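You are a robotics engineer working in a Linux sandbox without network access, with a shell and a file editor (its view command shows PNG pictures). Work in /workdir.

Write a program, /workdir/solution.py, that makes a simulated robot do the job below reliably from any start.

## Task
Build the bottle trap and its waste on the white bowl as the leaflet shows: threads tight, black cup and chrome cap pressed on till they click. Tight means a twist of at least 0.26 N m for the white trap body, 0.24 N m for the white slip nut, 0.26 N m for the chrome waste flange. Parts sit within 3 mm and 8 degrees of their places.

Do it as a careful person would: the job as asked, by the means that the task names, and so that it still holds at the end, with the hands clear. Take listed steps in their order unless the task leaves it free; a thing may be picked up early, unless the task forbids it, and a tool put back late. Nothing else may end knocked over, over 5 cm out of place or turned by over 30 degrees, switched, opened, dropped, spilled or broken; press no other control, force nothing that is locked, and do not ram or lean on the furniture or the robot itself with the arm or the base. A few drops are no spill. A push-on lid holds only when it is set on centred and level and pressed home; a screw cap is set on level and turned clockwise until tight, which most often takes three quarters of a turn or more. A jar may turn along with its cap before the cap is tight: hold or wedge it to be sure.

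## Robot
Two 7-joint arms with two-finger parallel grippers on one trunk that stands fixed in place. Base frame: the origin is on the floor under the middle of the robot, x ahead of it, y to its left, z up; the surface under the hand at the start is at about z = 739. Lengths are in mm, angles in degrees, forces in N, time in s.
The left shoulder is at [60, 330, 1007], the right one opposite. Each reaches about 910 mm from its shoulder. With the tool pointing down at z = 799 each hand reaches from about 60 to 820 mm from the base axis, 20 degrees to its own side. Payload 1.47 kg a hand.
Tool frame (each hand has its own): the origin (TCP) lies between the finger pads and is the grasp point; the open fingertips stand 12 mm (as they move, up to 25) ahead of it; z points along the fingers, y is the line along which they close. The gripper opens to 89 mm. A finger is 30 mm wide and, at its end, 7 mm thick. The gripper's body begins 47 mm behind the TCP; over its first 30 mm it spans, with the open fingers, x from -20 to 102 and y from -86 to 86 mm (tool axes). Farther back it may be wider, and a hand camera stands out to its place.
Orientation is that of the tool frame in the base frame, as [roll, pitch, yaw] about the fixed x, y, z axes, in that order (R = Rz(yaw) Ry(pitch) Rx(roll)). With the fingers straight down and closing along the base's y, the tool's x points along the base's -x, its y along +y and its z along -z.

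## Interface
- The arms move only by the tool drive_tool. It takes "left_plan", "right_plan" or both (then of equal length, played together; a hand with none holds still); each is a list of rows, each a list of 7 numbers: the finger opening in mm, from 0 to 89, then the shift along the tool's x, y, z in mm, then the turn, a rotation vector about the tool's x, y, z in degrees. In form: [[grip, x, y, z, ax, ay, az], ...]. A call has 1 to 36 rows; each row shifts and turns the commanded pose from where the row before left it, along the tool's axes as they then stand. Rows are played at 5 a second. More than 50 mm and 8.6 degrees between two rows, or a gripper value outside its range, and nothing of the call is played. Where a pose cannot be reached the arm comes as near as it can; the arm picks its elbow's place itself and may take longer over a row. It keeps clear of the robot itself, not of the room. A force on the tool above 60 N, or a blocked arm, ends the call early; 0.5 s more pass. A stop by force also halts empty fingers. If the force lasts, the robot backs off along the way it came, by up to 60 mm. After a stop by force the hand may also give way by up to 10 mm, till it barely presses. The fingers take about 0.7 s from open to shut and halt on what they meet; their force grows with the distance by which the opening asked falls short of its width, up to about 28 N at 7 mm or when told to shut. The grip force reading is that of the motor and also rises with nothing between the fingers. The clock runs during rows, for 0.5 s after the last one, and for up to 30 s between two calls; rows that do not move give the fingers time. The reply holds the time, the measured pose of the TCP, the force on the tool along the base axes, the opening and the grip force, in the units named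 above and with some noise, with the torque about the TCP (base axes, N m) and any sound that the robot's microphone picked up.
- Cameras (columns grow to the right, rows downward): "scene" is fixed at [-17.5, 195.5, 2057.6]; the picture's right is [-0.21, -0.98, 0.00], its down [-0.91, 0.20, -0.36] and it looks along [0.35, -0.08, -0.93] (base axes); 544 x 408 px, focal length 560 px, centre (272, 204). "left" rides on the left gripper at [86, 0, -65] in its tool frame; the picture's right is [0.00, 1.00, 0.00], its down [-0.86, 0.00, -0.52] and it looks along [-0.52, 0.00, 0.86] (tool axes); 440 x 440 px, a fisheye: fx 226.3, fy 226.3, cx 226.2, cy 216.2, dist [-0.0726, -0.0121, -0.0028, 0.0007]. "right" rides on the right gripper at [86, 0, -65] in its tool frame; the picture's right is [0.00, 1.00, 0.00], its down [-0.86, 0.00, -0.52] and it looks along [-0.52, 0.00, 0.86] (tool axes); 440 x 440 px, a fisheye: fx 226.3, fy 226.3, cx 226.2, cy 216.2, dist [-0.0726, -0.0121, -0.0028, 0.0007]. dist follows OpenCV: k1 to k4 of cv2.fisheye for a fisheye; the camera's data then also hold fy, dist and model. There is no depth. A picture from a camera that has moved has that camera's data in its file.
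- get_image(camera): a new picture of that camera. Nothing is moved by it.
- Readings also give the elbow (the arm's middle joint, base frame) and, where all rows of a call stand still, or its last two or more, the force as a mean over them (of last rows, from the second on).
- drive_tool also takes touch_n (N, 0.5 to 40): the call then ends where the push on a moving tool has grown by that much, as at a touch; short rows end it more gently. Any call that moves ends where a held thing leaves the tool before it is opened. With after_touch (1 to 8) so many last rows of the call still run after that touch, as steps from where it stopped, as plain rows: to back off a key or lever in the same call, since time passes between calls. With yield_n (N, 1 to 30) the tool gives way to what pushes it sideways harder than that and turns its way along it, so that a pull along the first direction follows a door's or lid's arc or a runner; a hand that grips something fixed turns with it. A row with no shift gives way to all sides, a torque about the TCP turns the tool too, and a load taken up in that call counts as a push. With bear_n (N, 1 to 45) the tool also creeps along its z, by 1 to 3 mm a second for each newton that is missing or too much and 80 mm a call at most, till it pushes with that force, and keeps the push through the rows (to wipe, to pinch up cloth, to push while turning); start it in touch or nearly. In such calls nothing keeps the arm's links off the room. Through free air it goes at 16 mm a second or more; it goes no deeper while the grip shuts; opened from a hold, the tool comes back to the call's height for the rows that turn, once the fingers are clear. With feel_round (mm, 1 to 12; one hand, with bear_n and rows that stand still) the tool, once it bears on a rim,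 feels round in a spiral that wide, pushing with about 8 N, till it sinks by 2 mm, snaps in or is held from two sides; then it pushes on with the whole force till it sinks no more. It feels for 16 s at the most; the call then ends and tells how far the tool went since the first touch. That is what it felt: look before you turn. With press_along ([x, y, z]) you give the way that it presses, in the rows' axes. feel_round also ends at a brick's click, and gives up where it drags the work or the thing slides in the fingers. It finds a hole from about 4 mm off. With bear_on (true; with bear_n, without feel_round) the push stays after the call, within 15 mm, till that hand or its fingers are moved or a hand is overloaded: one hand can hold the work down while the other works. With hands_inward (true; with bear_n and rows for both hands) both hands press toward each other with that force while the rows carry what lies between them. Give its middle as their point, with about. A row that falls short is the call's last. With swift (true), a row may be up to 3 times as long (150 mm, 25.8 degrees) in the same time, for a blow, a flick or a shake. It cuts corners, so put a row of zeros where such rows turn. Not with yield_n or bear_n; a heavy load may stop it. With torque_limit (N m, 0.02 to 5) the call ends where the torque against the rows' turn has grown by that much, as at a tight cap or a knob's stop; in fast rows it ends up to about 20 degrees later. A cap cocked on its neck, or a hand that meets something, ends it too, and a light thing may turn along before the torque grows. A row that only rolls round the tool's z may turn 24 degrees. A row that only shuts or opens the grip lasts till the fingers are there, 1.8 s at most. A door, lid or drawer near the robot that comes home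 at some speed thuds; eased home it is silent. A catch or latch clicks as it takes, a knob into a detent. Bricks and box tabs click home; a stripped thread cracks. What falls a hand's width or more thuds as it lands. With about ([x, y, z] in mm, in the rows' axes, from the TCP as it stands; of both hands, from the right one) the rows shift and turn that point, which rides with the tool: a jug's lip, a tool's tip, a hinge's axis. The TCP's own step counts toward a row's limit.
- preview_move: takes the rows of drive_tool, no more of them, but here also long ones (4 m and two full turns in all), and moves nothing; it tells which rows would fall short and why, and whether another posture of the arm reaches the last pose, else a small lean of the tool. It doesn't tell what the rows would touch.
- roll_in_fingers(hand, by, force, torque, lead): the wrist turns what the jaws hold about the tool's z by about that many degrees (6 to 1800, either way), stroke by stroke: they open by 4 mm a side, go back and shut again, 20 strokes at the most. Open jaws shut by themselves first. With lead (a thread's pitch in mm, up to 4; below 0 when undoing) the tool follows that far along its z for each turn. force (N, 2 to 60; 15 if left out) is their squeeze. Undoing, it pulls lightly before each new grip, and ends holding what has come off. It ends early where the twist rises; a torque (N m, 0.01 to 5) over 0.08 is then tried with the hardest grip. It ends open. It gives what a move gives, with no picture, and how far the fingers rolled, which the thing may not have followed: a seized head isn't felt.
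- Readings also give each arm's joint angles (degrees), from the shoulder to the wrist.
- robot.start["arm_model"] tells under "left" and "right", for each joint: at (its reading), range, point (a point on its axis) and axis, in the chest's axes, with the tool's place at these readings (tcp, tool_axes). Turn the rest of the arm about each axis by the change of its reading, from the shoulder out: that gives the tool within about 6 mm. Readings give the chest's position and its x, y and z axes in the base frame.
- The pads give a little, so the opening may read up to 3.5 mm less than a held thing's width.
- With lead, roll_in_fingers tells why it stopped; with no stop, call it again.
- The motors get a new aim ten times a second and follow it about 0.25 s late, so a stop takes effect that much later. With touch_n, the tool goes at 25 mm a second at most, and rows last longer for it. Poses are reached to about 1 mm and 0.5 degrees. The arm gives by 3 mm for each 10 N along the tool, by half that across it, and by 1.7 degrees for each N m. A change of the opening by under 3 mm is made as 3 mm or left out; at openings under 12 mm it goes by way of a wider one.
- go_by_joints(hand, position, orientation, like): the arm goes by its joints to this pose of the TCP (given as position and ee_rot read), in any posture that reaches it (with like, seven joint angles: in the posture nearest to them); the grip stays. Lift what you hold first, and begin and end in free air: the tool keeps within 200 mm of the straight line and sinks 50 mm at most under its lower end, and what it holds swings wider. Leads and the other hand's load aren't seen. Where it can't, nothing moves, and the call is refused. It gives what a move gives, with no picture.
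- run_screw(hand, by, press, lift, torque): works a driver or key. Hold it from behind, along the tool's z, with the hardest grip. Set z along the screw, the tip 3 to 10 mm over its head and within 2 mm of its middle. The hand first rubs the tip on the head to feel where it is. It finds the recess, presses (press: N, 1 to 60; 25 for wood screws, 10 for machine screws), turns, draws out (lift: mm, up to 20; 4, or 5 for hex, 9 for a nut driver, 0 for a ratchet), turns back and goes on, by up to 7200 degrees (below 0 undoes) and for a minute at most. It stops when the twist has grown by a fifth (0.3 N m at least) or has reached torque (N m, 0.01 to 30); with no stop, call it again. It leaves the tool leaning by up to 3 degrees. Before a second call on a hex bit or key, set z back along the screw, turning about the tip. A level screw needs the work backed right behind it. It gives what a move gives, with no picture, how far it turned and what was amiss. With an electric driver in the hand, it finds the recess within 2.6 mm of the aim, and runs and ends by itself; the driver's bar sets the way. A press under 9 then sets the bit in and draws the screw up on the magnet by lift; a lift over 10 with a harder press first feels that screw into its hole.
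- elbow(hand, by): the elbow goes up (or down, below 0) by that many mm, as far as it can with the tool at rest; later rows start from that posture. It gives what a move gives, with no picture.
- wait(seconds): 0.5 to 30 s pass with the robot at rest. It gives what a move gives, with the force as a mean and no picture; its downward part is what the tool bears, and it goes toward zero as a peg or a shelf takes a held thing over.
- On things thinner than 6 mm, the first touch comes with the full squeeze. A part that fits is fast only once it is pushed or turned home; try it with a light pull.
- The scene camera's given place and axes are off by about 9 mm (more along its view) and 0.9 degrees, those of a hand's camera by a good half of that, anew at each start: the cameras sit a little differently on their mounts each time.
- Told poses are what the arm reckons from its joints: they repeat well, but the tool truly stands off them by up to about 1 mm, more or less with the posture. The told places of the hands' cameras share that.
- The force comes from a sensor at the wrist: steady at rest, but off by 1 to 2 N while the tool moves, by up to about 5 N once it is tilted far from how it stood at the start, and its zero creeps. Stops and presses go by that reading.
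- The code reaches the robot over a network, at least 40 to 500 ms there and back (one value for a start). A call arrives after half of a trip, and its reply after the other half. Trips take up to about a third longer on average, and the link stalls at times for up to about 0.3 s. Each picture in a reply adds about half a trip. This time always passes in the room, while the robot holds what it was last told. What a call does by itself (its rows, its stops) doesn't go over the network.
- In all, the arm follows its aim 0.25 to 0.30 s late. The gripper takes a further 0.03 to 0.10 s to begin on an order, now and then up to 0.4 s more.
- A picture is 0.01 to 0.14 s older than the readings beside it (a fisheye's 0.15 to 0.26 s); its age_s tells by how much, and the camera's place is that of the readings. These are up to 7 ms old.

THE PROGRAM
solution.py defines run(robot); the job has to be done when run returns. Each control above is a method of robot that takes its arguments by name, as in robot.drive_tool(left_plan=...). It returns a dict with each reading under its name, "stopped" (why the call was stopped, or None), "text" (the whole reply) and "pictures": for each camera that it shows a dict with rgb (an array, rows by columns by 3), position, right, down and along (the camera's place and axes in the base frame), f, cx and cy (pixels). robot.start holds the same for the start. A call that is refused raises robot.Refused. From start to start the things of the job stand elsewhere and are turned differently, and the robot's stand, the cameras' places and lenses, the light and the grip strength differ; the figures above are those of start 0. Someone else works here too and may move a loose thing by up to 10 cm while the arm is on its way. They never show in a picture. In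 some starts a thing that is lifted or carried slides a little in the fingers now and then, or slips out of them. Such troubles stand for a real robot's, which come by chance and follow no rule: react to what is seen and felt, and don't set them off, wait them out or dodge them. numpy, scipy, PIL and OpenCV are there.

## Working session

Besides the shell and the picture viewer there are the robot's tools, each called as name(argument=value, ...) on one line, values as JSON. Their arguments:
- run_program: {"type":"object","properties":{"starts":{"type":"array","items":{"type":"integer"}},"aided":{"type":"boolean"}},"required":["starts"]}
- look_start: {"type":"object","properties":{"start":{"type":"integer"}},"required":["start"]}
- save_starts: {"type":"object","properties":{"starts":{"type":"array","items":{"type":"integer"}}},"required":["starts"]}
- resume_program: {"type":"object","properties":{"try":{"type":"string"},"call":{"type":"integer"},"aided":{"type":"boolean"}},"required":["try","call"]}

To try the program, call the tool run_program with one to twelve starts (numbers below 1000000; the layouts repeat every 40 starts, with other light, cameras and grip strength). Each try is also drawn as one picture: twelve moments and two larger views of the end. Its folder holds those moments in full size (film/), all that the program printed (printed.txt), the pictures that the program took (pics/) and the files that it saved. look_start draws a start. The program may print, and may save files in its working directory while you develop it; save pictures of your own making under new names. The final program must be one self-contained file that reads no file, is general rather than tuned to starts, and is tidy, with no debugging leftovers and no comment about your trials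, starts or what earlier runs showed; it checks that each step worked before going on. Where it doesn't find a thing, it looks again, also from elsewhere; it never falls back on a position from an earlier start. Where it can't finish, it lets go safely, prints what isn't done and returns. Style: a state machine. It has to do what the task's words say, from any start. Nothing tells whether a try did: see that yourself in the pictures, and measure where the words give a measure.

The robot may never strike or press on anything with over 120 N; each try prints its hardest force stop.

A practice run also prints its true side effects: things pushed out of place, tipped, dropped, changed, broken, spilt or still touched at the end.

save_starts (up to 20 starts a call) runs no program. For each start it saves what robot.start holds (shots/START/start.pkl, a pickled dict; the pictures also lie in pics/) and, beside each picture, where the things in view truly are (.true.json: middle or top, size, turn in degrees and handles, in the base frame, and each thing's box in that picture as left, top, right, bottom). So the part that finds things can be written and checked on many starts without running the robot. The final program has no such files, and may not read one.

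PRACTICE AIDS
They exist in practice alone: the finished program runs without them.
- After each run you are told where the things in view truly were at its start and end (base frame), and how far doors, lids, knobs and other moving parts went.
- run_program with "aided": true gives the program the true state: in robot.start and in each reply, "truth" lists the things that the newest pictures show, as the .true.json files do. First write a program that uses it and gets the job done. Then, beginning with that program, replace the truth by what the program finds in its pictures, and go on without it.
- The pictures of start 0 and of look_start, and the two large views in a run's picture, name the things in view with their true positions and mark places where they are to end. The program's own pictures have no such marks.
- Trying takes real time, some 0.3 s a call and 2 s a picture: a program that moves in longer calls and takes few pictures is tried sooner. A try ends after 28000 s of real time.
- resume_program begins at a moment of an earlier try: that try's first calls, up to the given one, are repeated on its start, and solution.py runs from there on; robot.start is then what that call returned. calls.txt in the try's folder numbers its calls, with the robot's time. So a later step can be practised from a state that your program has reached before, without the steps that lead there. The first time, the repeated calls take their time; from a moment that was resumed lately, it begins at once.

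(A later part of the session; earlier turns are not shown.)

```bash
cd /workdir; cat src/a_geom.py src/b_cam.py src/c_shape.py src/d_fit.py
```

```text
"""Builds the bottle trap on its bowl, part by part, in the leaflet's order.

The parts are known by their shapes. The hand cameras are calibrated on the
bowl, and find each part by fitting its outline: on the table, in the fingers
and on the stack. Lengths are in mm, angles in degrees, poses 4 x 4 matrices.
"""
import itertools
from dataclasses import dataclass
from enum import Enum, auto

import cv2
import numpy as np
from scipy.spatial.transform import Rotation

# ---------------------------------------------------------------- geometry

X, Y, Z = np.eye(3)
DOWN = np.diag([-1.0, 1.0, -1.0])
HANDS = ("left", "right")


def norm(v):
    return np.linalg.norm(v, axis=-1)


def unit(v):
    v = np.asarray(v, float)
    return v / (norm(v)[..., None] + 1e-12)


def turn(vector):
    """Rotation matrix of a rotation vector."""
    return cv2.Rodrigues(np.radians(np.asarray(vector, float)))[0]


def turn_vector(matrix):
    return Rotation.from_matrix(matrix[:3, :3]).as_rotvec(degrees=True)


def swing(a, b):
    """The smallest rotation that takes direction a to direction b."""
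    axis = np.cross(a, b)
    if norm(axis) < 1e-9:
        axis = np.cross(a, X if abs(a[0]) < 0.9 else Y)
    return turn(unit(axis) * angle_between(a, b))


def angle_between(a, b):
    return np.degrees(np.arccos(np.clip(unit(a) @ unit(b), -1, 1)))


def heading(v):
    return np.degrees(np.arctan2(v[1], v[0]))


def wrap(angle):
    return (angle + 180) % 360 - 180


def pose(position=(0, 0, 0), rotation=np.eye(3)):
    result = np.eye(4)
    result[:3, :3], result[:3, 3] = rotation, position
    return result


def inverse(p):
    return pose(-p[:3, 3] @ p[:3, :3], p[:3, :3].T)


def apply(p, points):
    return np.asarray(points, float) @ p[:3, :3].T + p[:3, 3]


def shifted(p, shift):
    return pose(p[:3, 3] + shift, p[:3, :3])


def turned(p, rotation, about):
    """Pose p after a rotation about a point, both in p's parent frame."""
    return pose(about - rotation @ about, rotation) @ p


def between(a, b, share):
    rotation = a[:3, :3] @ turn(share * turn_vector(inverse(a) @ b))
    return pose(a[:3, 3] + share * (b[:3, 3] - a[:3, 3]), rotation)


def apart(a, b):
    """Distance and angle from one pose to another."""
    return norm(a[:3, 3] - b[:3, 3]), norm(turn_vector(inverse(a) @ b))


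def fingertip(gap):
    """How far the fingertips stand ahead of the TCP at an opening."""
    return -30.3 + np.sqrt(55.0 ** 2 - (gap / 2 - 9.4) ** 2)


# ----------------------------------------------------------------- cameras

class View:
    """A picture, with the pose of the camera and of the hand that carries it."""

    def __init__(self, picture, tool=None, gap=None, mount=np.eye(4)):
        self.rgb = np.asarray(picture["rgb"], np.float32)
        axes = np.column_stack([picture[k] for k in ("right", "down", "along")])
        self.told = pose(picture["position"], Rotation.from_matrix(axes).as_matrix())
        self.camera = self.told @ mount
        self.focal = picture["f"]
        self.centre = np.array([picture["cx"], picture["cy"]])
        self.tool, self.gap = tool, gap
        self.angles = np.linspace(0, 1.3, 600)
        if "dist" in picture:
            series = np.polyval([*picture["dist"][::-1], 1], self.angles ** 2)
            self.radii = self.focal * self.angles * series
        else:
            self.radii = self.focal * np.tan(self.angles)

    def pixels(self, local):
        """Pixels of points that are given in the camera's frame."""
        off_axis = np.hypot(local[..., 0], local[..., 1]) + 1e-9
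        radius = np.interp(np.arctan2(off_axis, local[..., 2]), self.angles, self.radii)
        return self.centre + local[..., :2] * (radius / off_axis)[..., None]

    def project(self, points):
        return self.pixels(apply(inverse(self.camera), points))

    def sample(self, pixels, image=None, interpolation=cv2.INTER_LINEAR):
        """Colours at an array of pixels with one or two leading axes."""
        image = self.rgb if image is None else image
        grid = pixels.astype(np.float32).reshape(-1, pixels.shape[-2], 2)
        values = cv2.remap(image, grid, None, interpolation, borderMode=cv2.BORDER_REPLICATE)
        return values.reshape(pixels.shape[:-1] + image.shape[2:])

    def sees(self, points):
        """Which points are in the picture and not behind the camera's own hand."""
        pixels = self.project(points)
        size = np.array(self.rgb.shape[1::-1])
        seen = np.all((pixels > 4) & (pixels < size - 5), axis=-1)
        if self.tool is None:
            return seen
        seen &= (norm(pixels - self.centre) < 210) & (pixels[..., 1] < 362)
        eye = apply(inverse(self.tool), self.camera[:3, 3])
        rays = apply(inverse(self.tool), points[seen]) - eye + 1e-9
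        half, tip = self.gap / 2, fingertip(self.gap)
        free = np.ones(len(rays), bool)
        for side, box in itertools.product((1, -1), (
                [[-17, half - 1, tip - 45], [17, half + 8, tip + 1]],
                [[-10, half, tip - 45], [10, half + 16, tip - 8]],
                [[-19, half - 1, -60], [19, half + 26, tip - 38]])):
            reach = ((np.array(box) * [1, side, 1] - eye)[:, None] / rays)
            enter, leave = reach.min(axis=0).max(axis=1), reach.max(axis=0).min(axis=1)
            free &= (enter > leave) | (enter > 1) | (leave < 0)
        seen[seen] = free
        return seen


# ------------------------------------------------------------------ shapes

class Lathe:
    """A solid of revolution; its section is a ring of (radius, height) corners."""

    CELL, PAD = 0.25, 4.0

    def __init__(self, section, frame=np.eye(4)):
        self.section, self.frame = np.array(section, float), frame
        self.low = self.section[:, 1].min() - self.PAD
        cells = (self.section - [0, self.low]) / self.CELL
        self.grid = np.zeros((cells.max(axis=0)[::-1] + self.PAD / self.CELL).astype(int), np.uint8)
        cv2.fillPoly(self.grid, [np.round(cells).astype(np.int32)], 1)

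    def contains(self, points):
        local = apply(inverse(self.frame), points)
        column = (np.hypot(local[..., 0], local[..., 1]) / self.CELL + 0.5).astype(int)
        row = ((local[..., 2] - self.low) / self.CELL + 0.5).astype(int)
        rows, columns = self.grid.shape
        return self.grid[np.clip(row, 0, rows - 1), np.minimum(column, columns - 1)] > 0

    def contours(self, eye, spacing):
        """Points, tangents and outward normals of its rims, and of its flanks from an eye."""
        eye = apply(inverse(self.frame), eye)
        steps = np.roll(self.section, -1, axis=0) - self.section
        normals = unit(steps[:, ::-1] * [1, -1])
        found = []
        for corner, step, normal, before in zip(self.section, steps, normals, np.roll(normals, 1, axis=0)):
            if corner[0] > 1:
                angles = np.linspace(0, 2 * np.pi, int(2 * np.pi * corner[0] / spacing) + 2)[:-1]
                radial = np.column_stack([np.cos(angles), np.sin(angles), 0 * angles])
                mean = unit(normal + before)
                found.append((radial * corner[0] + Z * corner[1], np.cross(Z, radial),
                              radial * mean[0] + Z * mean[1], np.full(len(angles), normal @ before < 0.6)))
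            cosine = (normal @ corner - normal[1] * eye[2]) / (normal[0] * np.hypot(*eye[:2]) + 1e-9)
            count = int(norm(step) / spacing + 0.3)
            if abs(cosine) < 1 and count and corner[0] + step[0] / 2 > 1:
                line = corner + step * (np.arange(count)[:, None] + 0.5) / count
                for side in (1, -1):
                    radial = turn(Z * (heading(eye) + side * np.degrees(np.arccos(cosine)))) @ X
                    plane = np.array([radial, Z])
                    found.append((line @ plane, np.tile(unit(step) @ plane, (count, 1)),
                                  np.tile(normal @ plane, (count, 1)), np.ones(count, bool)))
        points, tangents, outward, sharp = (np.concatenate(column) for column in zip(*found))
        rotation = self.frame[:3, :3].T
        return apply(self.frame, points), tangents @ rotation, outward @ rotation, sharp


class Shape:
    """A rigid thing made of solids of revolution."""

    def __init__(self, *lathes):
        self.lathes = lathes
        self.skin = np.concatenate([self._skin(lathe) for lathe in lathes])
        self.radius, self.height = lathes[0].section.max(axis=0)
        self.middle = Z * self.height / 2
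        self.extent = norm(self.skin - self.middle).max()

    @staticmethod
    def _skin(lathe, spacing=6):
        points = []
        for a, b in zip(lathe.section, np.roll(lathe.section, -1, axis=0)):
            for radius, height in np.linspace(a, b, int(norm(b - a) / spacing) + 2)[:-1]:
                angles = np.linspace(0, 2 * np.pi, int(2 * np.pi * radius / spacing) + 2)[:-1]
                points += [(radius * np.cos(t), radius * np.sin(t), height) for t in angles]
        return apply(lathe.frame, points)

    def contains(self, points):
        return np.any([lathe.contains(points) for lathe in self.lathes], axis=0)

    def blocks(self, points, directions, nearest=0.8):
        """Which rays run into the shape."""
        steps = np.arange(nearest, 2 * self.extent, 1.5)[:, None]
        return self.contains(points[:, None] + steps * directions[:, None]).any(axis=1)

    def edges(self, eye, spacing):
        """What an eye sees of it: edge points, the way across each, and if it is on the outline."""
        columns = zip(*(lathe.contours(eye, spacing) for lathe in self.lathes))
        points, tangents, outward, sharp = (np.concatenate(column) for column in columns)
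        sight = unit(eye - points)
        seen = ~self.blocks(points + 0.45 * outward, sight, 0)
        points, tangents, outward, sharp, sight = (a[seen] for a in (points, tangents, outward, sharp, sight))
        across = unit(np.cross(tangents, sight))
        across *= np.where(np.sum(across * outward, axis=1) < 0, -1, 1)[:, None]
        outline = ~self.blocks(points + 0.45 * across, -sight, -3)
        crowded = self.blocks(points + 1.5 * across, sight) & outline
        keep = (outline | sharp) & ~crowded
        return points[keep], across[keep], outline[keep]


# --------------------------------------------------------- fitting outlines

class EdgeMatch:
    """The edges of one shape in one view, with the picture's steps across each."""

    STEP = 0.5

    def __init__(self, view, shape, in_camera, reach, hiders=(), spacing=2.0):
        self.view = view
        world = view.camera @ in_camera
        eye = inverse(in_camera)[:3, 3]
        spacing *= max(1, norm(eye - shape.middle) / 200)
        points, across, outline = shape.edges(eye, spacing)
        seen = view.sees(apply(world, points)) & view.sees(apply(world, points + 1.2 * across))
        for other, where in hiders:
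            there = apply(inverse(where) @ world, points)
            sight = unit(apply(inverse(where), view.camera[:3, 3]) - there)
            start = np.sum((other.middle - there) * sight, axis=1) - other.extent
            nearest = there + sight * (start + other.extent)[:, None]
            near = seen & (norm(nearest - other.middle) < other.extent) & (start > -2 * other.extent)
            entry = there + sight * np.maximum(start, 0)[:, None]
            seen[near] = ~other.blocks(entry[near], sight[near])
        self.points, self.outline = points[seen], outline[seen]
        self.count = len(self.points)
        if not self.count:
            return
        self.pixels = view.pixels(apply(in_camera, self.points))
        along = np.cross(across[seen], unit(eye - self.points))
        tangent = unit(view.pixels(apply(in_camera, self.points + 0.1 * along)) - self.pixels)
        self.normals = tangent[:, ::-1] * [1, -1]
        self.offsets = np.arange(-reach, reach + self.STEP / 2, self.STEP)
        spots = np.arange(-reach - 2, reach + 2 + self.STEP / 2, self.STEP)
        line = self.pixels[:, None] + spots[:, None] * self.normals[:, None]
        colours = sum(view.sample(line + slide * tangent[:, None], interpolation=cv2.INTER_CUBIC)
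                      for slide in (-1, 0, 1)) / 3
        slope = norm(colours[:, 2:] - colours[:, :-2])
        level = np.sqrt(norm(colours[:, 4:-4]) / 200 + 0.1)
        before, here, after = slope[:, 2:-4], slope[:, 3:-3], slope[:, 4:-2]
        peak = (here >= before) & (here > after)
        self.places = self.offsets + peak * self.STEP * (after - before) / (4 * here - 2 * (before + after) + 1e-6)
        strength = np.maximum(here / level - 2.5, 0) * peak
        self.strength = strength / (strength + 20)

    def moved(self, in_camera):
        """How far each point has moved across its edge in the picture."""
        return np.sum((self.view.pixels(apply(in_camera, self.points)) - self.pixels) * self.normals, axis=1)

    def pull(self, in_camera, blur):
        """For each point, the way to the likeliest step near it, and a weight."""
        way = self.places - self.moved(in_camera)[:, None]
        likelihood = self.strength ** 2 * np.exp(-0.5 * (way / blur) ** 2)
        total = likelihood.sum(axis=1) + 1e-9
        weight = total / (total + 0.08) * np.where(self.outline, 1, 0.4)
        return (likelihood * way).sum(axis=1) / total, weight

    def support(self, in_camera):
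        """For each point, how clearly the picture has an edge right there."""
        way = self.places - self.moved(in_camera)[:, None]
        return (np.minimum(3 * self.strength, 1) * np.exp(-0.5 * way ** 2)).max(axis=1)


def fit_edges(pairs, layout, spread, reach, hiders=(), spacing=2.0):
    """Finds the unknowns for which shapes best cover the edges in their views.

    pairs holds (view, shape); layout(x) gives each shape's pose in its camera.
    The unknowns x are expected within spread of zero, the edges within reach
    pixels. Returns x and the share of the edges that the pictures bear out.
    """
    spread = np.asarray(spread, float)
    x = np.zeros(len(spread))
    blurs = [max(reach / 2, 1.0)]
    while blurs[-1] > 1:
        blurs.append(max(blurs[-1] / 2, 1.0))
    for blur in blurs + [0.7]:
        matches = [EdgeMatch(view, shape, where, round(2 * blur + 1.5), hiders, spacing)
                   for (view, shape), where in zip(pairs, layout(x))]
        if sum(match.count for match in matches) < 12:
            return x, 0.0

        def each(method, values, *more):
            return [method(match, where, *more) for match, where in zip(matches, layout(values)) if match.count]

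        slopes = np.column_stack([np.concatenate(each(EdgeMatch.moved, x + 0.02 * step)) / 0.02
                                  for step in np.eye(len(x))])
        prior = (blur / spread) ** 2
        for _ in range(5):
            way, weight = (np.concatenate(column) for column in zip(*each(EdgeMatch.pull, x, blur)))
            weighted = slopes.T * weight
            x = x + np.linalg.solve(weighted @ slopes + np.diag(prior), weighted @ way - prior * x)
    support = np.concatenate(each(EdgeMatch.support, x))
    weight = np.concatenate([np.where(match.outline, 1, 0.4) for match in matches if match.count])
    return x, float(support @ weight / weight.sum())


def fit_pose(shape, views, guess, spread, reach, hiders=(), axes=np.eye(3), spacing=2.0):
    """Refines a shape's pose; spread is the doubt along and about the given axes."""
    middle = apply(guess, shape.middle)
    to_cameras = [inverse(view.camera) for view in views]

    def placed(x):
        return shifted(turned(guess, turn(axes @ x[3:]), middle), axes @ x[:3])

    x, score = fit_edges([(view, shape) for view in views], lambda x: to_cameras @ placed(x),
                         spread, reach, hiders, spacing)
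    return placed(x), score
```

```bash
cd /workdir; cat src/f_arm.py dev/shapes0.py
```

```text
# -------------------------------------------------------------------- arms

class Setback(Exception):
    """A step didn't work out."""


class Link:
    """The robot's controls, with their latest readings."""

    def __init__(self, robot):
        self.robot, self.readings = robot, robot.start

    def call(self, control, **arguments):
        try:
            reply = getattr(self.robot, control)(**arguments)
        except self.robot.Refused as refusal:
            raise Setback(f"{control} was refused: {refusal}") from refusal
        if "left_position" in reply:
            self.readings = reply
        return reply


class Kinematics:
    """An arm's joints, for postures with the elbow up."""

    STIFFNESS = np.array([1.5, 1.5, 1.0, 1.0, 1.0, 0.8, 0.8]) * 1e6

    def __init__(self, model, chest):
        self.rest = np.array(model["at"])
        self.low, self.high = np.array(model["range"]).T
        self.points = apply(chest, model["point"])
        self.axes = unit(model["axis"]) @ chest[:3, :3].T
        axes = Rotation.from_matrix(np.transpose(model["tool_axes"])).as_matrix()
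        self.tool = chest @ pose(model["tcp"], axes)
        self.shoulder = self.points[0]

    def forward(self, joints):
        """The tool's pose, and each joint's place and axis."""
        rotation, shift, points, axes = np.eye(3), np.zeros(3), [], []
        for point, axis, angle in zip(self.points, self.axes, joints - self.rest):
            points.append(rotation @ point + shift)
            axes.append(rotation @ axis)
            rotation = rotation @ turn(axis * angle)
            shift = points[-1] - rotation @ point
        return pose(shift, rotation) @ self.tool, np.array(points), np.array(axes)

    def give(self, joints, force, point):
        """The shift and the turn by which the tool yields to a force at a point."""
        tool, points, axes = self.forward(joints)
        bends = axes * (np.sum(np.cross(point - points, force) * axes, axis=1) / self.STIFFNESS)[:, None]
        shift = np.cross(bends, tool[:3, 3] - points).sum(axis=0) + 0.15 * (force + tool[:3, 2] * (force @ tool[:3, 2]))
        return shift, np.degrees(bends.sum(axis=0)) + 0.0017 * np.cross(point - tool[:3, 3], force)

    def solve(self, target, seed=None):
        """Joint angles for a pose with room to spare, or None."""
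        wrist = apply(target, -247 * Z) - self.shoulder
        if norm(wrist) > 725:
            return None
        if seed is None:
            sense = np.sign(self.axes[0, 2])
            seed = [sense * heading(wrist), 20, 0, 90, 0, 70, -sense * wrap(heading(target[:3, 0]) - heading(wrist))]
        joints, free = np.array(seed, float), [0, 1, 3, 4, 5, 6]
        for _ in range(40):
            tool, points, axes = self.forward(joints)
            error = np.r_[(target[:3, 3] - tool[:3, 3]) / 5, turn_vector(target @ inverse(tool))]
            if norm(error) < 0.05:
                joints[[4, 6]] = wrap(joints[[4, 6]])
                room = np.minimum(joints - self.low, self.high - joints).min()
                return joints if room > 12 and norm(points[5] - self.shoulder) < 638 else None
            slopes = np.hstack([np.cross(axes, tool[:3, 3] - points) * np.radians(1) / 5, axes])[free]
            step = np.linalg.solve(slopes @ slopes.T + 1e-3 * np.eye(6), slopes @ error)
            joints[free] += step * min(1, 25 / np.abs(step).max())
            joints[3] = max(joints[3], 35)
        return None


class Arm:
    """One arm: its readings, the pose that it was last told, and its camera."""

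    def __init__(self, link, name):
        self.link, self.name = link, name
        start = link.robot.start
        chest = pose(start["chest position"], np.transpose(start["chest axes"]))
        self.kinematics = Kinematics(start["arm_model"][name], chest)
        self.aim, self.grip = self.tool, 89.0
        self.mount = np.eye(4)

    def read(self, what):
        return np.array(self.link.readings[f"{self.name}_{what}"], float)

    @property
    def tool(self):
        return pose(self.read("position"), Rotation.from_euler("xyz", self.read("ee_rot"), degrees=True).as_matrix())

    @property
    def gap(self):
        return float(self.read("finger_gap"))

    def play(self, poses, **options):
        """Plays one row for each pose; returns the reply that ended it."""
        for first in range(0, len(poses), 36):
            rows = []
            for target in poses[first:first + 36]:
                step = inverse(self.aim) @ target
                shift, twist = step[:3, 3].round(1), turn_vector(step).round(1)
                rows.append([float(v) for v in (self.grip, *shift, *twist)])
                self.aim = self.aim @ pose(shift, turn(twist))
            reply = self.link.call("drive_tool", **{f"{self.name}_plan": rows}, **options)
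            if reply["stopped"] or "bear_n" in options or "out of reach" in reply["text"]:
                self.aim = self.tool
                break
        return reply

    def path(self, targets, step, twist):
        poses, start = [], self.aim
        for target in targets:
            distance, angle = apart(start, target)
            count = int(max(distance / step, angle / twist)) + 1
            poses += [between(start, target, (i + 1) / count) for i in range(count)]
            start = target
        return poses

    def move(self, *targets, step=45.0, twist=8.4, rest=0, **options):
        return self.play(self.path(targets, step, twist) + [targets[-1]] * rest, **options)

    def loaded(self, target, push, point=None):
        """The aim that keeps the tool at a pose while it pushes down at a point."""
        point = target[:3, 3] if point is None else point
        shift, bend = self.kinematics.give(self.read("joint angles"), Z * push, point)
        return pose(target[:3, 3] - shift, turn(-bend) @ target[:3, :3])

        self.grip = float(np.clip(opening, 0, 89))
        return self.play([self.aim])

    def swing_to(self, target, joints):
        angles = Rotation.from_matrix(target[:3, :3]).as_euler("xyz", degrees=True)
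        reply = self.link.call("go_by_joints", hand=self.name, position=target[:3, 3].tolist(),
                               orientation=angles.tolist(), like=joints.tolist())
        self.aim = target
        return reply

    def look(self):
        picture = self.link.call("get_image", camera=self.name)["pictures"][self.name]
        return View(picture, self.tool, self.gap, self.mount)


OUT=pose([0,0,38],turn(Y*90))
SEC={
'white trap bowl':[[(0,0),(27.2,0),(27.1,43),(25.8,56),(24.3,56),(24.1,3),(0,3)]],
'green bowl seal':[[(21.1,0),(22.7,0),(23.7,6.7),(25.9,6.9),(26,9),(21.2,9)]],
'white trap body':[[(27.6,0),(29.3,0),(29.6,15.3),(26.4,19),(26,58.6),(20.9,64.7),(20.7,84),(17.2,84),(16.5,14),(26.3,14)],[(0,22),(16.3,22),(16.3,45),(17.6,45),(17.6,57.3),(14.4,57.3),(14,27),(0,27)]],
'grey inlet pipe':[[(14,0),(16.1,0),(16,95),(13.7,95)]],
'blue cone washer':[[(16.7,0),(19.4,0),(20.8,3),(20.9,9),(16.1,9)]],
'white slip nut':[[(22.4,0),(24.6,0),(24.8,18.3),(23.6,20),(16.6,20),(17.1,16.7),(21.7,16.7)]],
'black waste cup':[[(17.2,0),(19.5,0),(19.7,12),(23.9,18.5),(24.2,41.3),(26,41.5),(25.9,46),(21.4,46),(20.5,18),(17,15)]],
'yellow basin gasket':[[(26.5,0),(28.9,0),(28.9,11),(20.9,11),(20.7,4.5),(26.5,4.5)]],
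'chrome waste flange':[[(14,0),(18.8,0),(19.5,24.5),(28.5,24.5),(28.9,31),(19.8,32),(17.7,28.7),(17.3,3.7),(13.5,3.5)]],
'teal hair catcher':[[(0,0),(16.6,0),(16.8,20),(14.4,20),(14.8,3),(4,3),(3.8,44),(0,44)]],
'chrome waste cap':[[(4.5,0),(8.3,0),(8.3,11.5),(25.3,11.8),(25.8,15.3),(15,18),(0,19),(0,10),(4.5,10)]],
}
HOLDER=[(27.5,0),(35,0),(35,10),(27.5,10)]
def mk(n,sec=None):
    sec=sec or SEC[n]
    return Shape(*[Lathe(s,OUT if i else np.eye(4)) for i,s in enumerate(sec)])
def tool_of(r,h): return pose(r[h+'_position'],Rotation.from_euler('xyz',r[h+'_ee_rot'],degrees=True).as_matrix())
def overlay(view,items,scale=4,half=60,hiders=()):
    c=view.project(apply(items[0][1],items[0][0].middle)); x0,y0=int(c[0])-half,int(c[1])-half
    M=np.array([[1/scale,0,x0],[0,1/scale,y0]])
    im=cv2.warpAffine(view.rgb,M,(2*half*scale,2*half*scale),flags=cv2.WARP_INVERSE_MAP|cv2.INTER_CUBIC)
    im=(255*(im.clip(0,255)/255)**.75).astype(np.uint8)
    for sh,P in items:
        m=EdgeMatch(view,sh,inverse(view.camera)@P,2,hiders)
        if not m.count: continue
        for p,o in zip(m.pixels,m.outline):
            cv2.circle(im,(int(round((p[0]-x0)*scale)),int(round((p[1]-y0)*scale))),1,(255,0,0) if o else (0,255,255),-1)
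    return im
def save(ims,cols,f='/workdir/dev/v.png'):
    ims=list(ims)
    while len(ims)%cols: ims.append(0*ims[0])
    cv2.imwrite(f,np.vstack([np.hstack(ims[i:i+cols]) for i in range(0,len(ims),cols)])[...,::-1])
np.set_printoptions(precision=2,suppress=True,linewidth=160)
```

```bash
cd /workdir; cat dev/x0.py dev/e12.py
```

```text
import pickle,os,time
STD=('time_s','left_','right_','chest','left joints','right joints')
class Rec:
    def __init__(s,robot,start):
        s.r=robot; s.Refused=robot.Refused; s.start=dict(robot.start); s.T={}; s.verbose=False
        if 'arm_model' not in s.start: s.start['arm_model']=pickle.load(open(f'/workdir/shots/{start%40}/start.pkl','rb'))['arm_model']
        for t in robot.start.get('truth') or []: s.T[t['name']]=t
    def __getattr__(s,k):
        def f(**kw):
            r=getattr(s.r,k)(**kw)
            for t in r.get('truth') or []: s.T[t['name']]=t
            ex=[l[:110] for l in r['text'].split('\n') if not l.startswith(STD) and l!='taken']
            if ex: print('  #',s.r._n,k,ex)
            return r
        return f
def rep(a,tag=''):
    print(a.link.robot.r._n-1,tag,a.read('position'),'yaw %.1f'%heading(a.tool[:3,0]),'F',a.read('contact_force'),'T',a.read('wrist_torque'),'gap',a.gap,a.read('finger_force'))
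def ori(a,p,yaw,lean=0): return turn(Z*(heading(np.asarray(p)-a.kinematics.shoulder)+180+yaw))@DOWN@turn(Y*lean)
def jump(a,P):
    q=a.kinematics.solve(P); assert q is not None
    a.swing_to(P,q)
def park(a):
    p=[330,420 if a.name=='left' else -420,1080]; jump(a,pose(p,ori(a,p,0)))
SH={n:mk(n) for n in SEC}; hold=Shape(Lathe(HOLDER))
def calib(a,c):
    top=c+Z*56; vs=[]
    jump(a,pose(top+Z*130,ori(a,top,-90)))
    for yaw,dz,tx,ty in ((-90,60,0,0),(-45,110,15,0),(0,60,0,20),(40,90,-15,-10),(90,60,0,0)):
        R=ori(a,top,yaw)@turn(X*tx)@turn(Y*ty); a.move(pose(top-R[:,2]*dz,R),rest=2); vs.append(a.look())
    mt=lambda x:pose(x[:3],turn(x[3:6]))
    x,sc=fit_edges([(v,SH['white trap bowl']) for v in vs],lambda x:[inverse(v.told@mt(x))@pose(c+x[6:]) for v in vs],[4,4,7,.6,.6,.6,5,5,5],14,[(hold,pose(c))])
    print('calib',a.name,x,sc); a.mount=mt(x); a.base=c+x[6:]
    a.move(shifted(a.aim,Z*80))
def locate(a,n,yaw=0):
    T=a.link.robot.T; sh=SH[n]
    c=np.array(T[n]['centre']); jump(a,pose([c[0],c[1],a.base[2]+170],ori(a,c,yaw-50))); a.play([a.aim]); vs=[a.look()]
    t=T[n]; c=np.array(t['centre'])
    a.move(pose([c[0],c[1],max(t['foot_top_z'][1]+40,a.base[2]+65)],ori(a,c,yaw)),rest=2); vs.append(a.look())
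    if 'body' in n:
        cands=[]
        for sd in (1,-1):
            R=turn(Z*t['yaw'])@turn(Y*10)@turn(X*95*sd)
            cands.append(fit_pose(sh,vs,pose(c-R@[14,0,42],R),[3,3,3,5,5,5],8))
        P,sc=max(cands,key=lambda c:c[1])
    else: P,sc=fit_pose(sh,vs,pose([c[0],c[1],a.base[2]]),[2,2,.3,.01,.01,.01],4)
    print('locate',n,P[:3,3],round(sc,2)); return P
def pick(a,n,zc,width,grip,yaw=0):
    P=locate(a,n,yaw)
    G=pose(P[:3,3]+Z*(zc+fingertip(width)),a.aim[:3,:3])
    a.set_grip(width+14); a.move(G,step=20,rest=1); a.set_grip(grip); rep(a,'grasp')
    a.H=inverse(a.tool)@P
    a.move(shifted(G,Z*130),step=30)
def inhand(a,n,v=None):
    v=v or a.look()
    P,sc=fit_pose(SH[n],[v],a.tool@a.H,[2,.5,1,.3,2,.3],4,axes=a.tool[:3,:3])
    H=inverse(a.tool)@P; print('inhand',n,a.H[:3,3],'->',H[:3,3],turn_vector(H@inverse(a.H)),round(sc,2)); return H
def above(a,z,yaw=0,lift=30):
    R=ori(a,a.base,yaw); S=pose(a.base+Z*z-R@a.H[:3,3],R)
    p=a.aim[:3,3]; a.move(pose([p[0],p[1],max(p[2],S[2,3]+lift)],a.aim[:3,:3]),shifted(S,Z*max(lift,p[2]-S[2,3])),shifted(S,Z*4),rest=2)
    return S
def probe(a,dz,n,fmax,tag=''):
    for i in range(n):
        a.move(shifted(a.aim,-Z*dz)); rep(a,tag+' z=%.1f'%((a.tool@a.H)[2,3]-a.base[2]))
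        if a.read('contact_force')[2]>fmax: break
def dump(arms,name,**kw): pickle.dump(({h:{k:v for k,v in vars(a).items() if k not in('link','kinematics')} for h,a in arms.items()},kw),open(f'/workdir/dev/{name}.pkl','wb')); print('DUMP',name,arms['left'].link.robot.r._n-1)
def setup(robot,start,name=None):
    rec=Rec(robot,start); link=Link(rec); arms={h:Arm(link,h) for h in HANDS}; kw={}
    if name:
        st,kw=pickle.load(open(f'/workdir/dev/{name}.pkl','rb'))
        for h in HANDS: vars(arms[h]).update(st[h])
    return rec,arms,arms['left'],arms['right'],kw
def tru(rec,*ns):
    for n in ns: t=rec.T[n]; print('   true',n,t['centre'],t['yaw'],t['tilt'],t['foot_top_z'])
def wallpick(a,n,w,ri,zc,extra,yaw=0,side=1):
    P=locate(a,n,yaw); Rr=a.aim[:3,:3]
    face=np.sqrt(ri**2-14.7**2); mid=(face+w/2)/2; op=w/2-face+extra
    G=pose(P[:3,3]+Z*(zc+fingertip(14))+Rr[:,1]*mid*side,Rr)
    a.set_grip(op); a.move(shifted(G,Z*10),rest=1); a.move(G,step=1.5,touch_n=2); rep(a); a.set_grip(0); rep(a,'grasp'); a.H=inverse(a.tool)@P
    a.move(shifted(G,Z*130),step=30); return op
def screw(a,n,deg=20,f=5,tq=.4):
    t0=a.read('wrist_torque')[2]
    for i in range(n):
        dz=np.clip((a.read('contact_force')[2]-f)*.3,-1,1)
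        a.play([shifted(a.aim@pose(rotation=turn(Z*deg*k/2)),Z*dz) for k in (1,2)],torque_limit=tq); rep(a,'turn %d'%(deg*(i+1)))
        if a.read('wrist_torque')[2]-t0>tq*.8: break
import re,sys,traceback
START=int((re.search(r'start(\d+)',os.getcwd()) or [0,4])[1])
def quiet():
    sys.stdout=open('log.txt','w',buffering=1)
def pickbody(L,hd=10,n='white trap body'):
    P=locate(L,n)
    a=P[:3,2]; y=unit(np.cross(a,Z)); up=np.cross(y,a)
    z=-up*np.cos(np.radians(40))-a*np.sin(np.radians(40)); x=np.cross(y,z)
    if x[2]<0: x,y=-x,-y
    Rg=np.column_stack([x,y,z]); G=pose(apply(P,Z*81)-z*(fingertip(41)-10),Rg)
    L.move(shifted(L.aim,Z*100)); L.set_grip(62)
    jump(L,shifted(G,Z*150)); L.move(shifted(G,-z*40)); L.move(G,step=10); L.set_grip(0); rep(L,'grasp'); L.H=inverse(L.tool)@P
    L.move(shifted(G,Z*200),step=30,rest=1)
    for yaw in range(0,360,15):
        S=pose(L.base+Z*60,turn(Z*yaw))@inverse(L.H); q=L.kinematics.solve(shifted(S,Z*80))
        if q is not None and abs(wrap(heading(S[:3,2])-hd))<8: S0=S
    jump(L,shifted(S0,Z*80)); L.move(shifted(S0,Z*10),rest=2); L.H=inhand(L,n)
    W=L.aim@L.H; W=pose(L.base+Z*62,swing(W[:3,2],Z)@W[:3,:3]); L.move(W@inverse(L.H),rest=1)
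def zrep(a,tag=''): rep(a,tag+' z=%.1f'%((a.tool@a.H)[2,3]-a.base[2]))

def observe(a,z=170):
    sg=1 if a.name=='left' else -1
    zt=unit([.5,-sg,-.25]); y=unit(np.cross(zt,Z)); Rr=np.column_stack([np.cross(y,zt),y,zt])
    jump(a,pose(a.base+Z*z-zt*190,Rr))
def tighten(a,n,width,f0=8,tq=.1,strokes=4,forces=(20,30,40)):
    """hand open round the part, at the stroke's start"""
    rec=a.link.robot
    for k in range(strokes):
        G=a.aim; a.set_grip(0); a.move(a.loaded(G,f0),step=3); rep(a,'stroke'); y0=heading(a.tool[:3,0])
        r=a.play([a.loaded(turned(G,turn(-Z*8*i),G[:3,3]),f0+i*.06) for i in range(1,37)],torque_limit=tq); rep(a,'turned %.0f'%((y0-heading(a.tool[:3,0]))%360))
        a.look(); tru(rec,n,'white trap bowl')
        E=pose([*G[:2,3],a.tool[2,3]],turn(Z*(heading(a.tool[:3,0])-heading(G[:3,0])))@G[:3,:3])
        a.move(E,step=3); a.set_grip(width+12)
        ang=(heading(G[:3,0])-heading(E[:3,0])+20)%360-20; m=int(abs(ang)/23)+1
        a.play([E@pose(rotation=turn(-Z*ang*(i+1)/m)) for i in range(m)]+[E@pose(rotation=turn(-Z*ang))])
        if r['stopped']: break
    G=a.aim; a.set_grip(0)
    for f in forces:
        a.move(a.loaded(G,f),step=3); rep(a,'press %d'%f)
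        for i in range(5):
            G=turned(G,turn(-Z*6),G[:3,3]); a.move(a.loaded(G,f),twist=3.1); rep(a)
            if a.read('wrist_torque')[2]>.36: break
        a.look(); tru(rec,n,'white trap bowl')
        if a.read('wrist_torque')[2]>.36: break
    a.move(G,step=4); rep(a,'unloaded'); a.set_grip(width+12)
def ring(a,n,w,g):
    P=locate(a,n)
    G=pose(P[:3,3]+Z*26,a.aim[:3,:3]); a.set_grip(w+12); a.move(G,step=20,rest=1); a.set_grip(g); a.play([a.aim]); rep(a,'grasp'); a.H=inverse(a.tool)@P
    a.move(shifted(G,Z*130),step=30)
def ease(a,w,d=2.0):
    rows=[[float(g),0,0,0,0,0,0] for g in np.arange(a.gap+d,w+8,d)]; a.grip=rows[-1][0]
    a.link.call('drive_tool',**{a.name+'_plan':rows})
def push(a,forces,tag=''):
    G=pose([*a.aim[:2,3],a.tool[2,3]],a.aim[:3,:3])
    for f in forces:
        a.move(a.loaded(G,f),step=3); zrep(a,tag+' push %d'%f); G[2,3]=a.tool[2,3]
    a.move(G,step=5); zrep(a)
def seat(a,n,z,depth,xy=None,fit=True,yaw=0):
    S=above(a,z,yaw)
    if fit: a.H=inhand(a,n)
    W=a.aim@a.H; p=a.base+Z*(z+3)
    if xy is not None: p[:2]=xy
    W=pose(p,swing(W[:3,2],Z)@W[:3,:3]); a.move(W@inverse(a.H),rest=1)
    if depth: a.move(shifted(a.aim,-Z*depth),step=2,touch_n=4); zrep(a,'seat')
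def seetop(a,n,z,spread=(1.5,1.5,3,1.5,1.5,.01)):
    sh=SH[n]; top=a.base+Z*(z+sh.height); vs=[]
    a.grip=89
    for yaw in (-45,45):
        a.move(pose(top+Z*45,ori(a,top,yaw)),rest=2); vs.append(a.look())
    P,sc=fit_pose(sh,vs,pose(a.base+Z*z),spread,6); print('seetop',n,P[:3,3]-a.base,apply(P,Z*sh.height)-a.base,round(sc,2)); return P

def inside(a,n,g,depth=1.5):
    P=locate(a,n); G=pose(P[:3,3]+Z*(25+depth),a.aim[:3,:3]); a.grip=0; a.move(shifted(G,Z*12),step=20,rest=3); a.move(G,step=2,touch_n=2); rep(a,'in tip=%.1f'%(a.tool[2,3]-24.3-P[2,3])); a.set_grip(g); rep(a,'spread'); a.H=inverse(a.tool)@P
    return G
def yawof(a): return heading(a.tool[:3,0])
def level(a,G): return pose([*G[:2,3],a.tool[2,3]],turn(Z*(yawof(a)-heading(G[:3,0])))@G[:3,:3])
def roll(a,ang):
    E=a.aim; m=int(abs(ang)/23)+1; a.play([E@pose(rotation=turn(-Z*ang*(i+1)/m)) for i in range(m)]+[E@pose(rotation=turn(-Z*ang))])
def runon(a,n,width,f0,tq,strokes=6,rows=36):
    rec=a.link.robot
    for k in range(strokes):
        G=a.aim; a.set_grip(0); a.move(a.loaded(G,f0),step=4); y0=yawof(a)
        r=a.play([a.loaded(turned(G,turn(-Z*8*i),G[:3,3]),f0+i*.06) for i in range(1,rows+1)],torque_limit=tq); rep(a,'turned %.0f'%((y0-yawof(a))%360))
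        a.look(); tru(rec,n,'white trap bowl')
        a.move(level(a,G),step=5); a.set_grip(width+12)
        ang=(heading(G[:3,0])-yawof(a)+20)%360-20
        if r['stopped']: return ang
        roll(a,ang)
    return 0
def nip(a,n,f,tq=.36,cnt=10):
    rec=a.link.robot; G=a.aim; a.set_grip(0); a.move(a.loaded(G,f),step=4); rep(a,'press %d'%f)
    for i in range(cnt):
        G=turned(G,turn(-Z*6),G[:3,3]); a.move(a.loaded(G,f),twist=3.1); rep(a)
        if a.read('wrist_torque')[2]>tq: break
    a.look(); tru(rec,*{n,'white trap bowl','white trap body'})
    a.move(level(a,G),step=5); rep(a,'unloaded')
def tips(a,z,gap,forces,xy=None):
    p=a.base+Z*(z+4+fingertip(gap))
    if xy is not None: p[:2]=xy
    a.move(pose(p+Z*6,a.aim[:3,:3])); a.set_grip(gap); a.H=pose(Z*fingertip(gap)); a.move(pose(p-Z*20,a.aim[:3,:3]),step=2,touch_n=3); zrep(a,'tips'); push(a,forces); z=(a.tool@a.H)[2,3]-a.base[2]; a.move(shifted(a.aim,Z*30),rest=1); return z
def holdoutlet(a,B):
    d=B[:3,0]*[1,1,0]; z=unit(-unit(d)-Z); y=unit(np.cross(Z,z)); Rr=np.column_stack([np.cross(y,z),y,z]); G=pose(apply(B,[42,0,33])-z*24,Rr)
    a.set_grip(55); jump(a,shifted(G,-z*70)); print(a.read('joint angles')); a.move(G,step=15,rest=1); rep(a,'at outlet'); a.set_grip(0); rep(a,'hold')
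def letgo(a): a.set_grip(55); a.move(shifted(a.aim,-a.aim[:3,2]*80))
def run(robot):
    quiet(); rec,arms,L,R,_=setup(robot,4); v=START//40%4
    c=np.array(rec.T['white trap bowl']['centre'])-Z*28
    park(L); calib(R,c); park(R); calib(L,c)
    n='green bowl seal'; G=inside(L,n,19); L.move(shifted(G,Z*130),step=30); seat(L,n,56,10,fit=False); push(L,(10,20)); L.set_grip(0); zrep(L)
    tips(L,64,38,(20,30,40,45)); L.look(); tru(rec,n,'white trap bowl'); L.move(shifted(L.aim,Z*80)); L.grip=89
    n='white trap body'; pickbody(L,(10,-20,-60,40)[v])
    L.move(shifted(L.aim,-Z*16),step=1,touch_n=3); zrep(L)
    L.set_grip(62); L.move(shifted(L.aim,-L.aim[:3,2]*40),rest=1); L.look(); tru(rec,n,'white trap bowl')
    L.move(shifted(L.aim,Z*60)); top=L.base+Z*136
    jump(L,pose(top+Z*90,ori(L,top,150))); L.move(pose(top+Z*3.5,L.aim[:3,:3]),step=20,rest=1)
    ang=runon(L,n,41.5,22,.12); roll(L,ang); nip(L,n,48)
    ang=(rec.T[n]['yaw']-90)%360
    if ang>200: L.set_grip(54); roll(L,-200); L.set_grip(0); ang-=360
    L.move(*[L.aim@pose(rotation=turn(Z*ang*k/2)) for k in (1,2)]); L.set_grip(62)
    L.move(shifted(L.aim,Z*60)); jump(L,pose(top+Z*60,ori(L,top,0))); L.look(); tru(rec,n,'white trap bowl'); zb=rec.T[n]['centre'][2]-42-L.base[2]; park(L)
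    dump(arms,f's_body_{START}')
    n='grey inlet pipe'; pick(R,n,75,32,0); R.move(shifted(R.aim,Z*30)); seat(R,n,zb+84,70); push(R,(8,12)); zp=(R.tool@R.H)[2,3]-R.base[2]
    R.set_grip(46); R.move(shifted(R.aim,Z*35)); zp=tips(R,zp+97,16,(10,15,20,20,25,25,30,35,40))-95; P=seetop(R,n,zp); tru(rec,n); R.move(shifted(R.aim,Z*20-Y*150)); observe(R)
    dump(arms,f's_pipe_{START}',P=P,zb=zb,zp=zp)
    n='blue cone washer'
    for k in range(3):
        G=inside(L,n,(4,6,4,6)[v],(4,4,2,2)[v]); L.move(shifted(L.aim,Z*8),rest=1); L.look(); tru(rec,n)
        if k==2: break
        L.set_grip(0); L.move(shifted(L.aim,Z*8),rest=1); L.look(); tru(rec,n); L.move(shifted(L.aim,Z*60)); L.grip=89
    L.move(shifted(L.aim,Z*130),step=30); seat(L,n,zp+95,12,apply(P,Z*95)[:2],False); R.look(); tru(rec,n); L.set_grip(0); zrep(L); R.look(); tru(rec,n)
    L.move(shifted(L.aim,Z*40),rest=1); L.look(); tru(rec,n,'grey inlet pipe')
    dump(arms,f's_washer_{START}',P=P,zb=zb,zp=zp)
```

```bash
cd /workdir; ls runs | tail -20; grep DUMP runs/016_start*/log.txt; cat dev/e13.py; cat dev/mont.py; ls runs/016_start44 runs/016_start44/film
```

```text
013_start164
013_start44
013_start84
014_start124
014_start164
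014_start44
014_start84
015_start124
015_start164
015_start204
015_start244
015_start44
015_start84
016_start124
016_start164
016_start44
016_start84
017_start124
017_start44
017_start84
runs/016_start124/log.txt:DUMP s_body_124 118
runs/016_start124/log.txt:DUMP s_pipe_124 157
runs/016_start124/log.txt:DUMP s_washer_124 204
runs/016_start164/log.txt:DUMP s_body_164 119
runs/016_start164/log.txt:DUMP s_pipe_164 158
runs/016_start164/log.txt:DUMP s_washer_164 205
runs/016_start44/log.txt:DUMP s_body_44 122
runs/016_start44/log.txt:DUMP s_pipe_44 161
runs/016_start44/log.txt:DUMP s_washer_44 208
runs/016_start84/log.txt:DUMP s_body_84 127
runs/016_start84/log.txt:DUMP s_pipe_84 166
runs/016_start84/log.txt:DUMP s_washer_84 213
def run(robot):
    quiet(); rec,arms,L,R,_=setup(robot,4); v=START//40%3
    c=np.array(rec.T['white trap bowl']['centre'])-Z*28
    park(R); calib(L,c); n='blue cone washer'; home=np.array([420,170,L.base[2]])
    def st(tag):
        L.look(); t=rec.T[n]; print(tag,'g',L.gap,'Fz',L.read('contact_force')[2],(np.array(t['centre'])-apply(L.tool@L.H,Z*4.5)).round(1),'t%d'%t['tilt'],end=' | '); return t
    vs=[('horn',6),('corner',19),('corner',21),('wall',0)]; vs=vs[v:3]+vs[:v]+vs[3:]
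    for kind,g in vs:
      for k in range(4):
        P=locate(L,n); R0=L.aim[:3,:3]; p=P[:3,3]; print(kind,g,end=': ')
        if kind=='horn':
            def at(lean,dx,dz):
                Rr=R0@turn(Y*lean); return pose(p+R0[:,0]*dx+Z*(dz+3)-Rr@[-12,0,24.3-3],Rr)
            L.grip=0; L.move(at(-25,-7,20),rest=2); L.move(at(-25,-7,3.5),at(-22,-12.5,3.5),at(-10,-13,3.5),at(0,-13,3.5),step=3,twist=4,rest=1); L.H=inverse(L.tool)@shifted(P,-R0[:,0]); st('in'); L.set_grip(g); rel=0
        else:
            Rr=R0@turn(-Y*45); off=R0[:,1]*17.5*(kind=='wall'); G=pose(p+off+Z*(2.5+3)-Rr@[-12,0,25-3],Rr)
            L.grip=18 if kind=='wall' else 0; rel=L.grip; L.move(shifted(G,Z*15),rest=2); L.move(G,step=4,rest=1); L.H=inverse(L.tool)@P; L.set_grip(g)
        G=L.aim; L.move(shifted(G,Z*40),step=15); d=(home-p)*[1,1,0]; L.move(shifted(G,Z*100+d-X*50),shifted(G,Z*3+d),step=30,rest=1); st('held'); L.set_grip(rel); L.move(shifted(L.aim,Z*25),rest=1); t=st('up'); print()
        L.move(shifted(L.aim,Z*60)); L.set_grip(89)
        if t['tilt']>8 or t['centre'][2]>L.base[2]+10:
            L.look(); t=rec.T[n]
            if t['tilt']>8 or t['centre'][2]>L.base[2]+10: return
import sys,numpy as np
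from PIL import Image, ImageDraw
# mont.py out cols scale rot files...
out,cols,sc,rot=sys.argv[1],int(sys.argv[2]),float(sys.argv[3]),int(sys.argv[4]); fs=sys.argv[5:]
crop=None
if fs[0].startswith('crop='): crop=[int(x) for x in fs[0][5:].split(',')]; fs=fs[1:]
ims=[]
for f in fs:
    im=Image.open(f).convert('RGB')
    if crop: im=im.crop(crop)
    im=im.rotate(rot).resize((int(im.width*sc),int(im.height*sc)),Image.BICUBIC)
    ImageDraw.Draw(im).text((2,2),f.replace('runs/','').replace('pics/','')[-32:],fill=(255,255,0)); ims.append(im)
w=max(i.width for i in ims);h=max(i.height for i in ims)
M=Image.new('RGB',(w*cols,h*((len(ims)+cols-1)//cols)))
for k,i in enumerate(ims): M.paste(i,(k%cols*w,k//cols*h))
M.save(out)
runs/016_start44:
calls.txt
film
film.png
log.txt
pics
printed.txt
solution.py

runs/016_start44/film:
00_0s.png
01_20s.png
02_46s.png
03_62s.png
04_81s.png
05_98s.png
06_132s.png
07_158s.png
08_194s.png
09_227s.png
10_283s.png
11_318s.png
```

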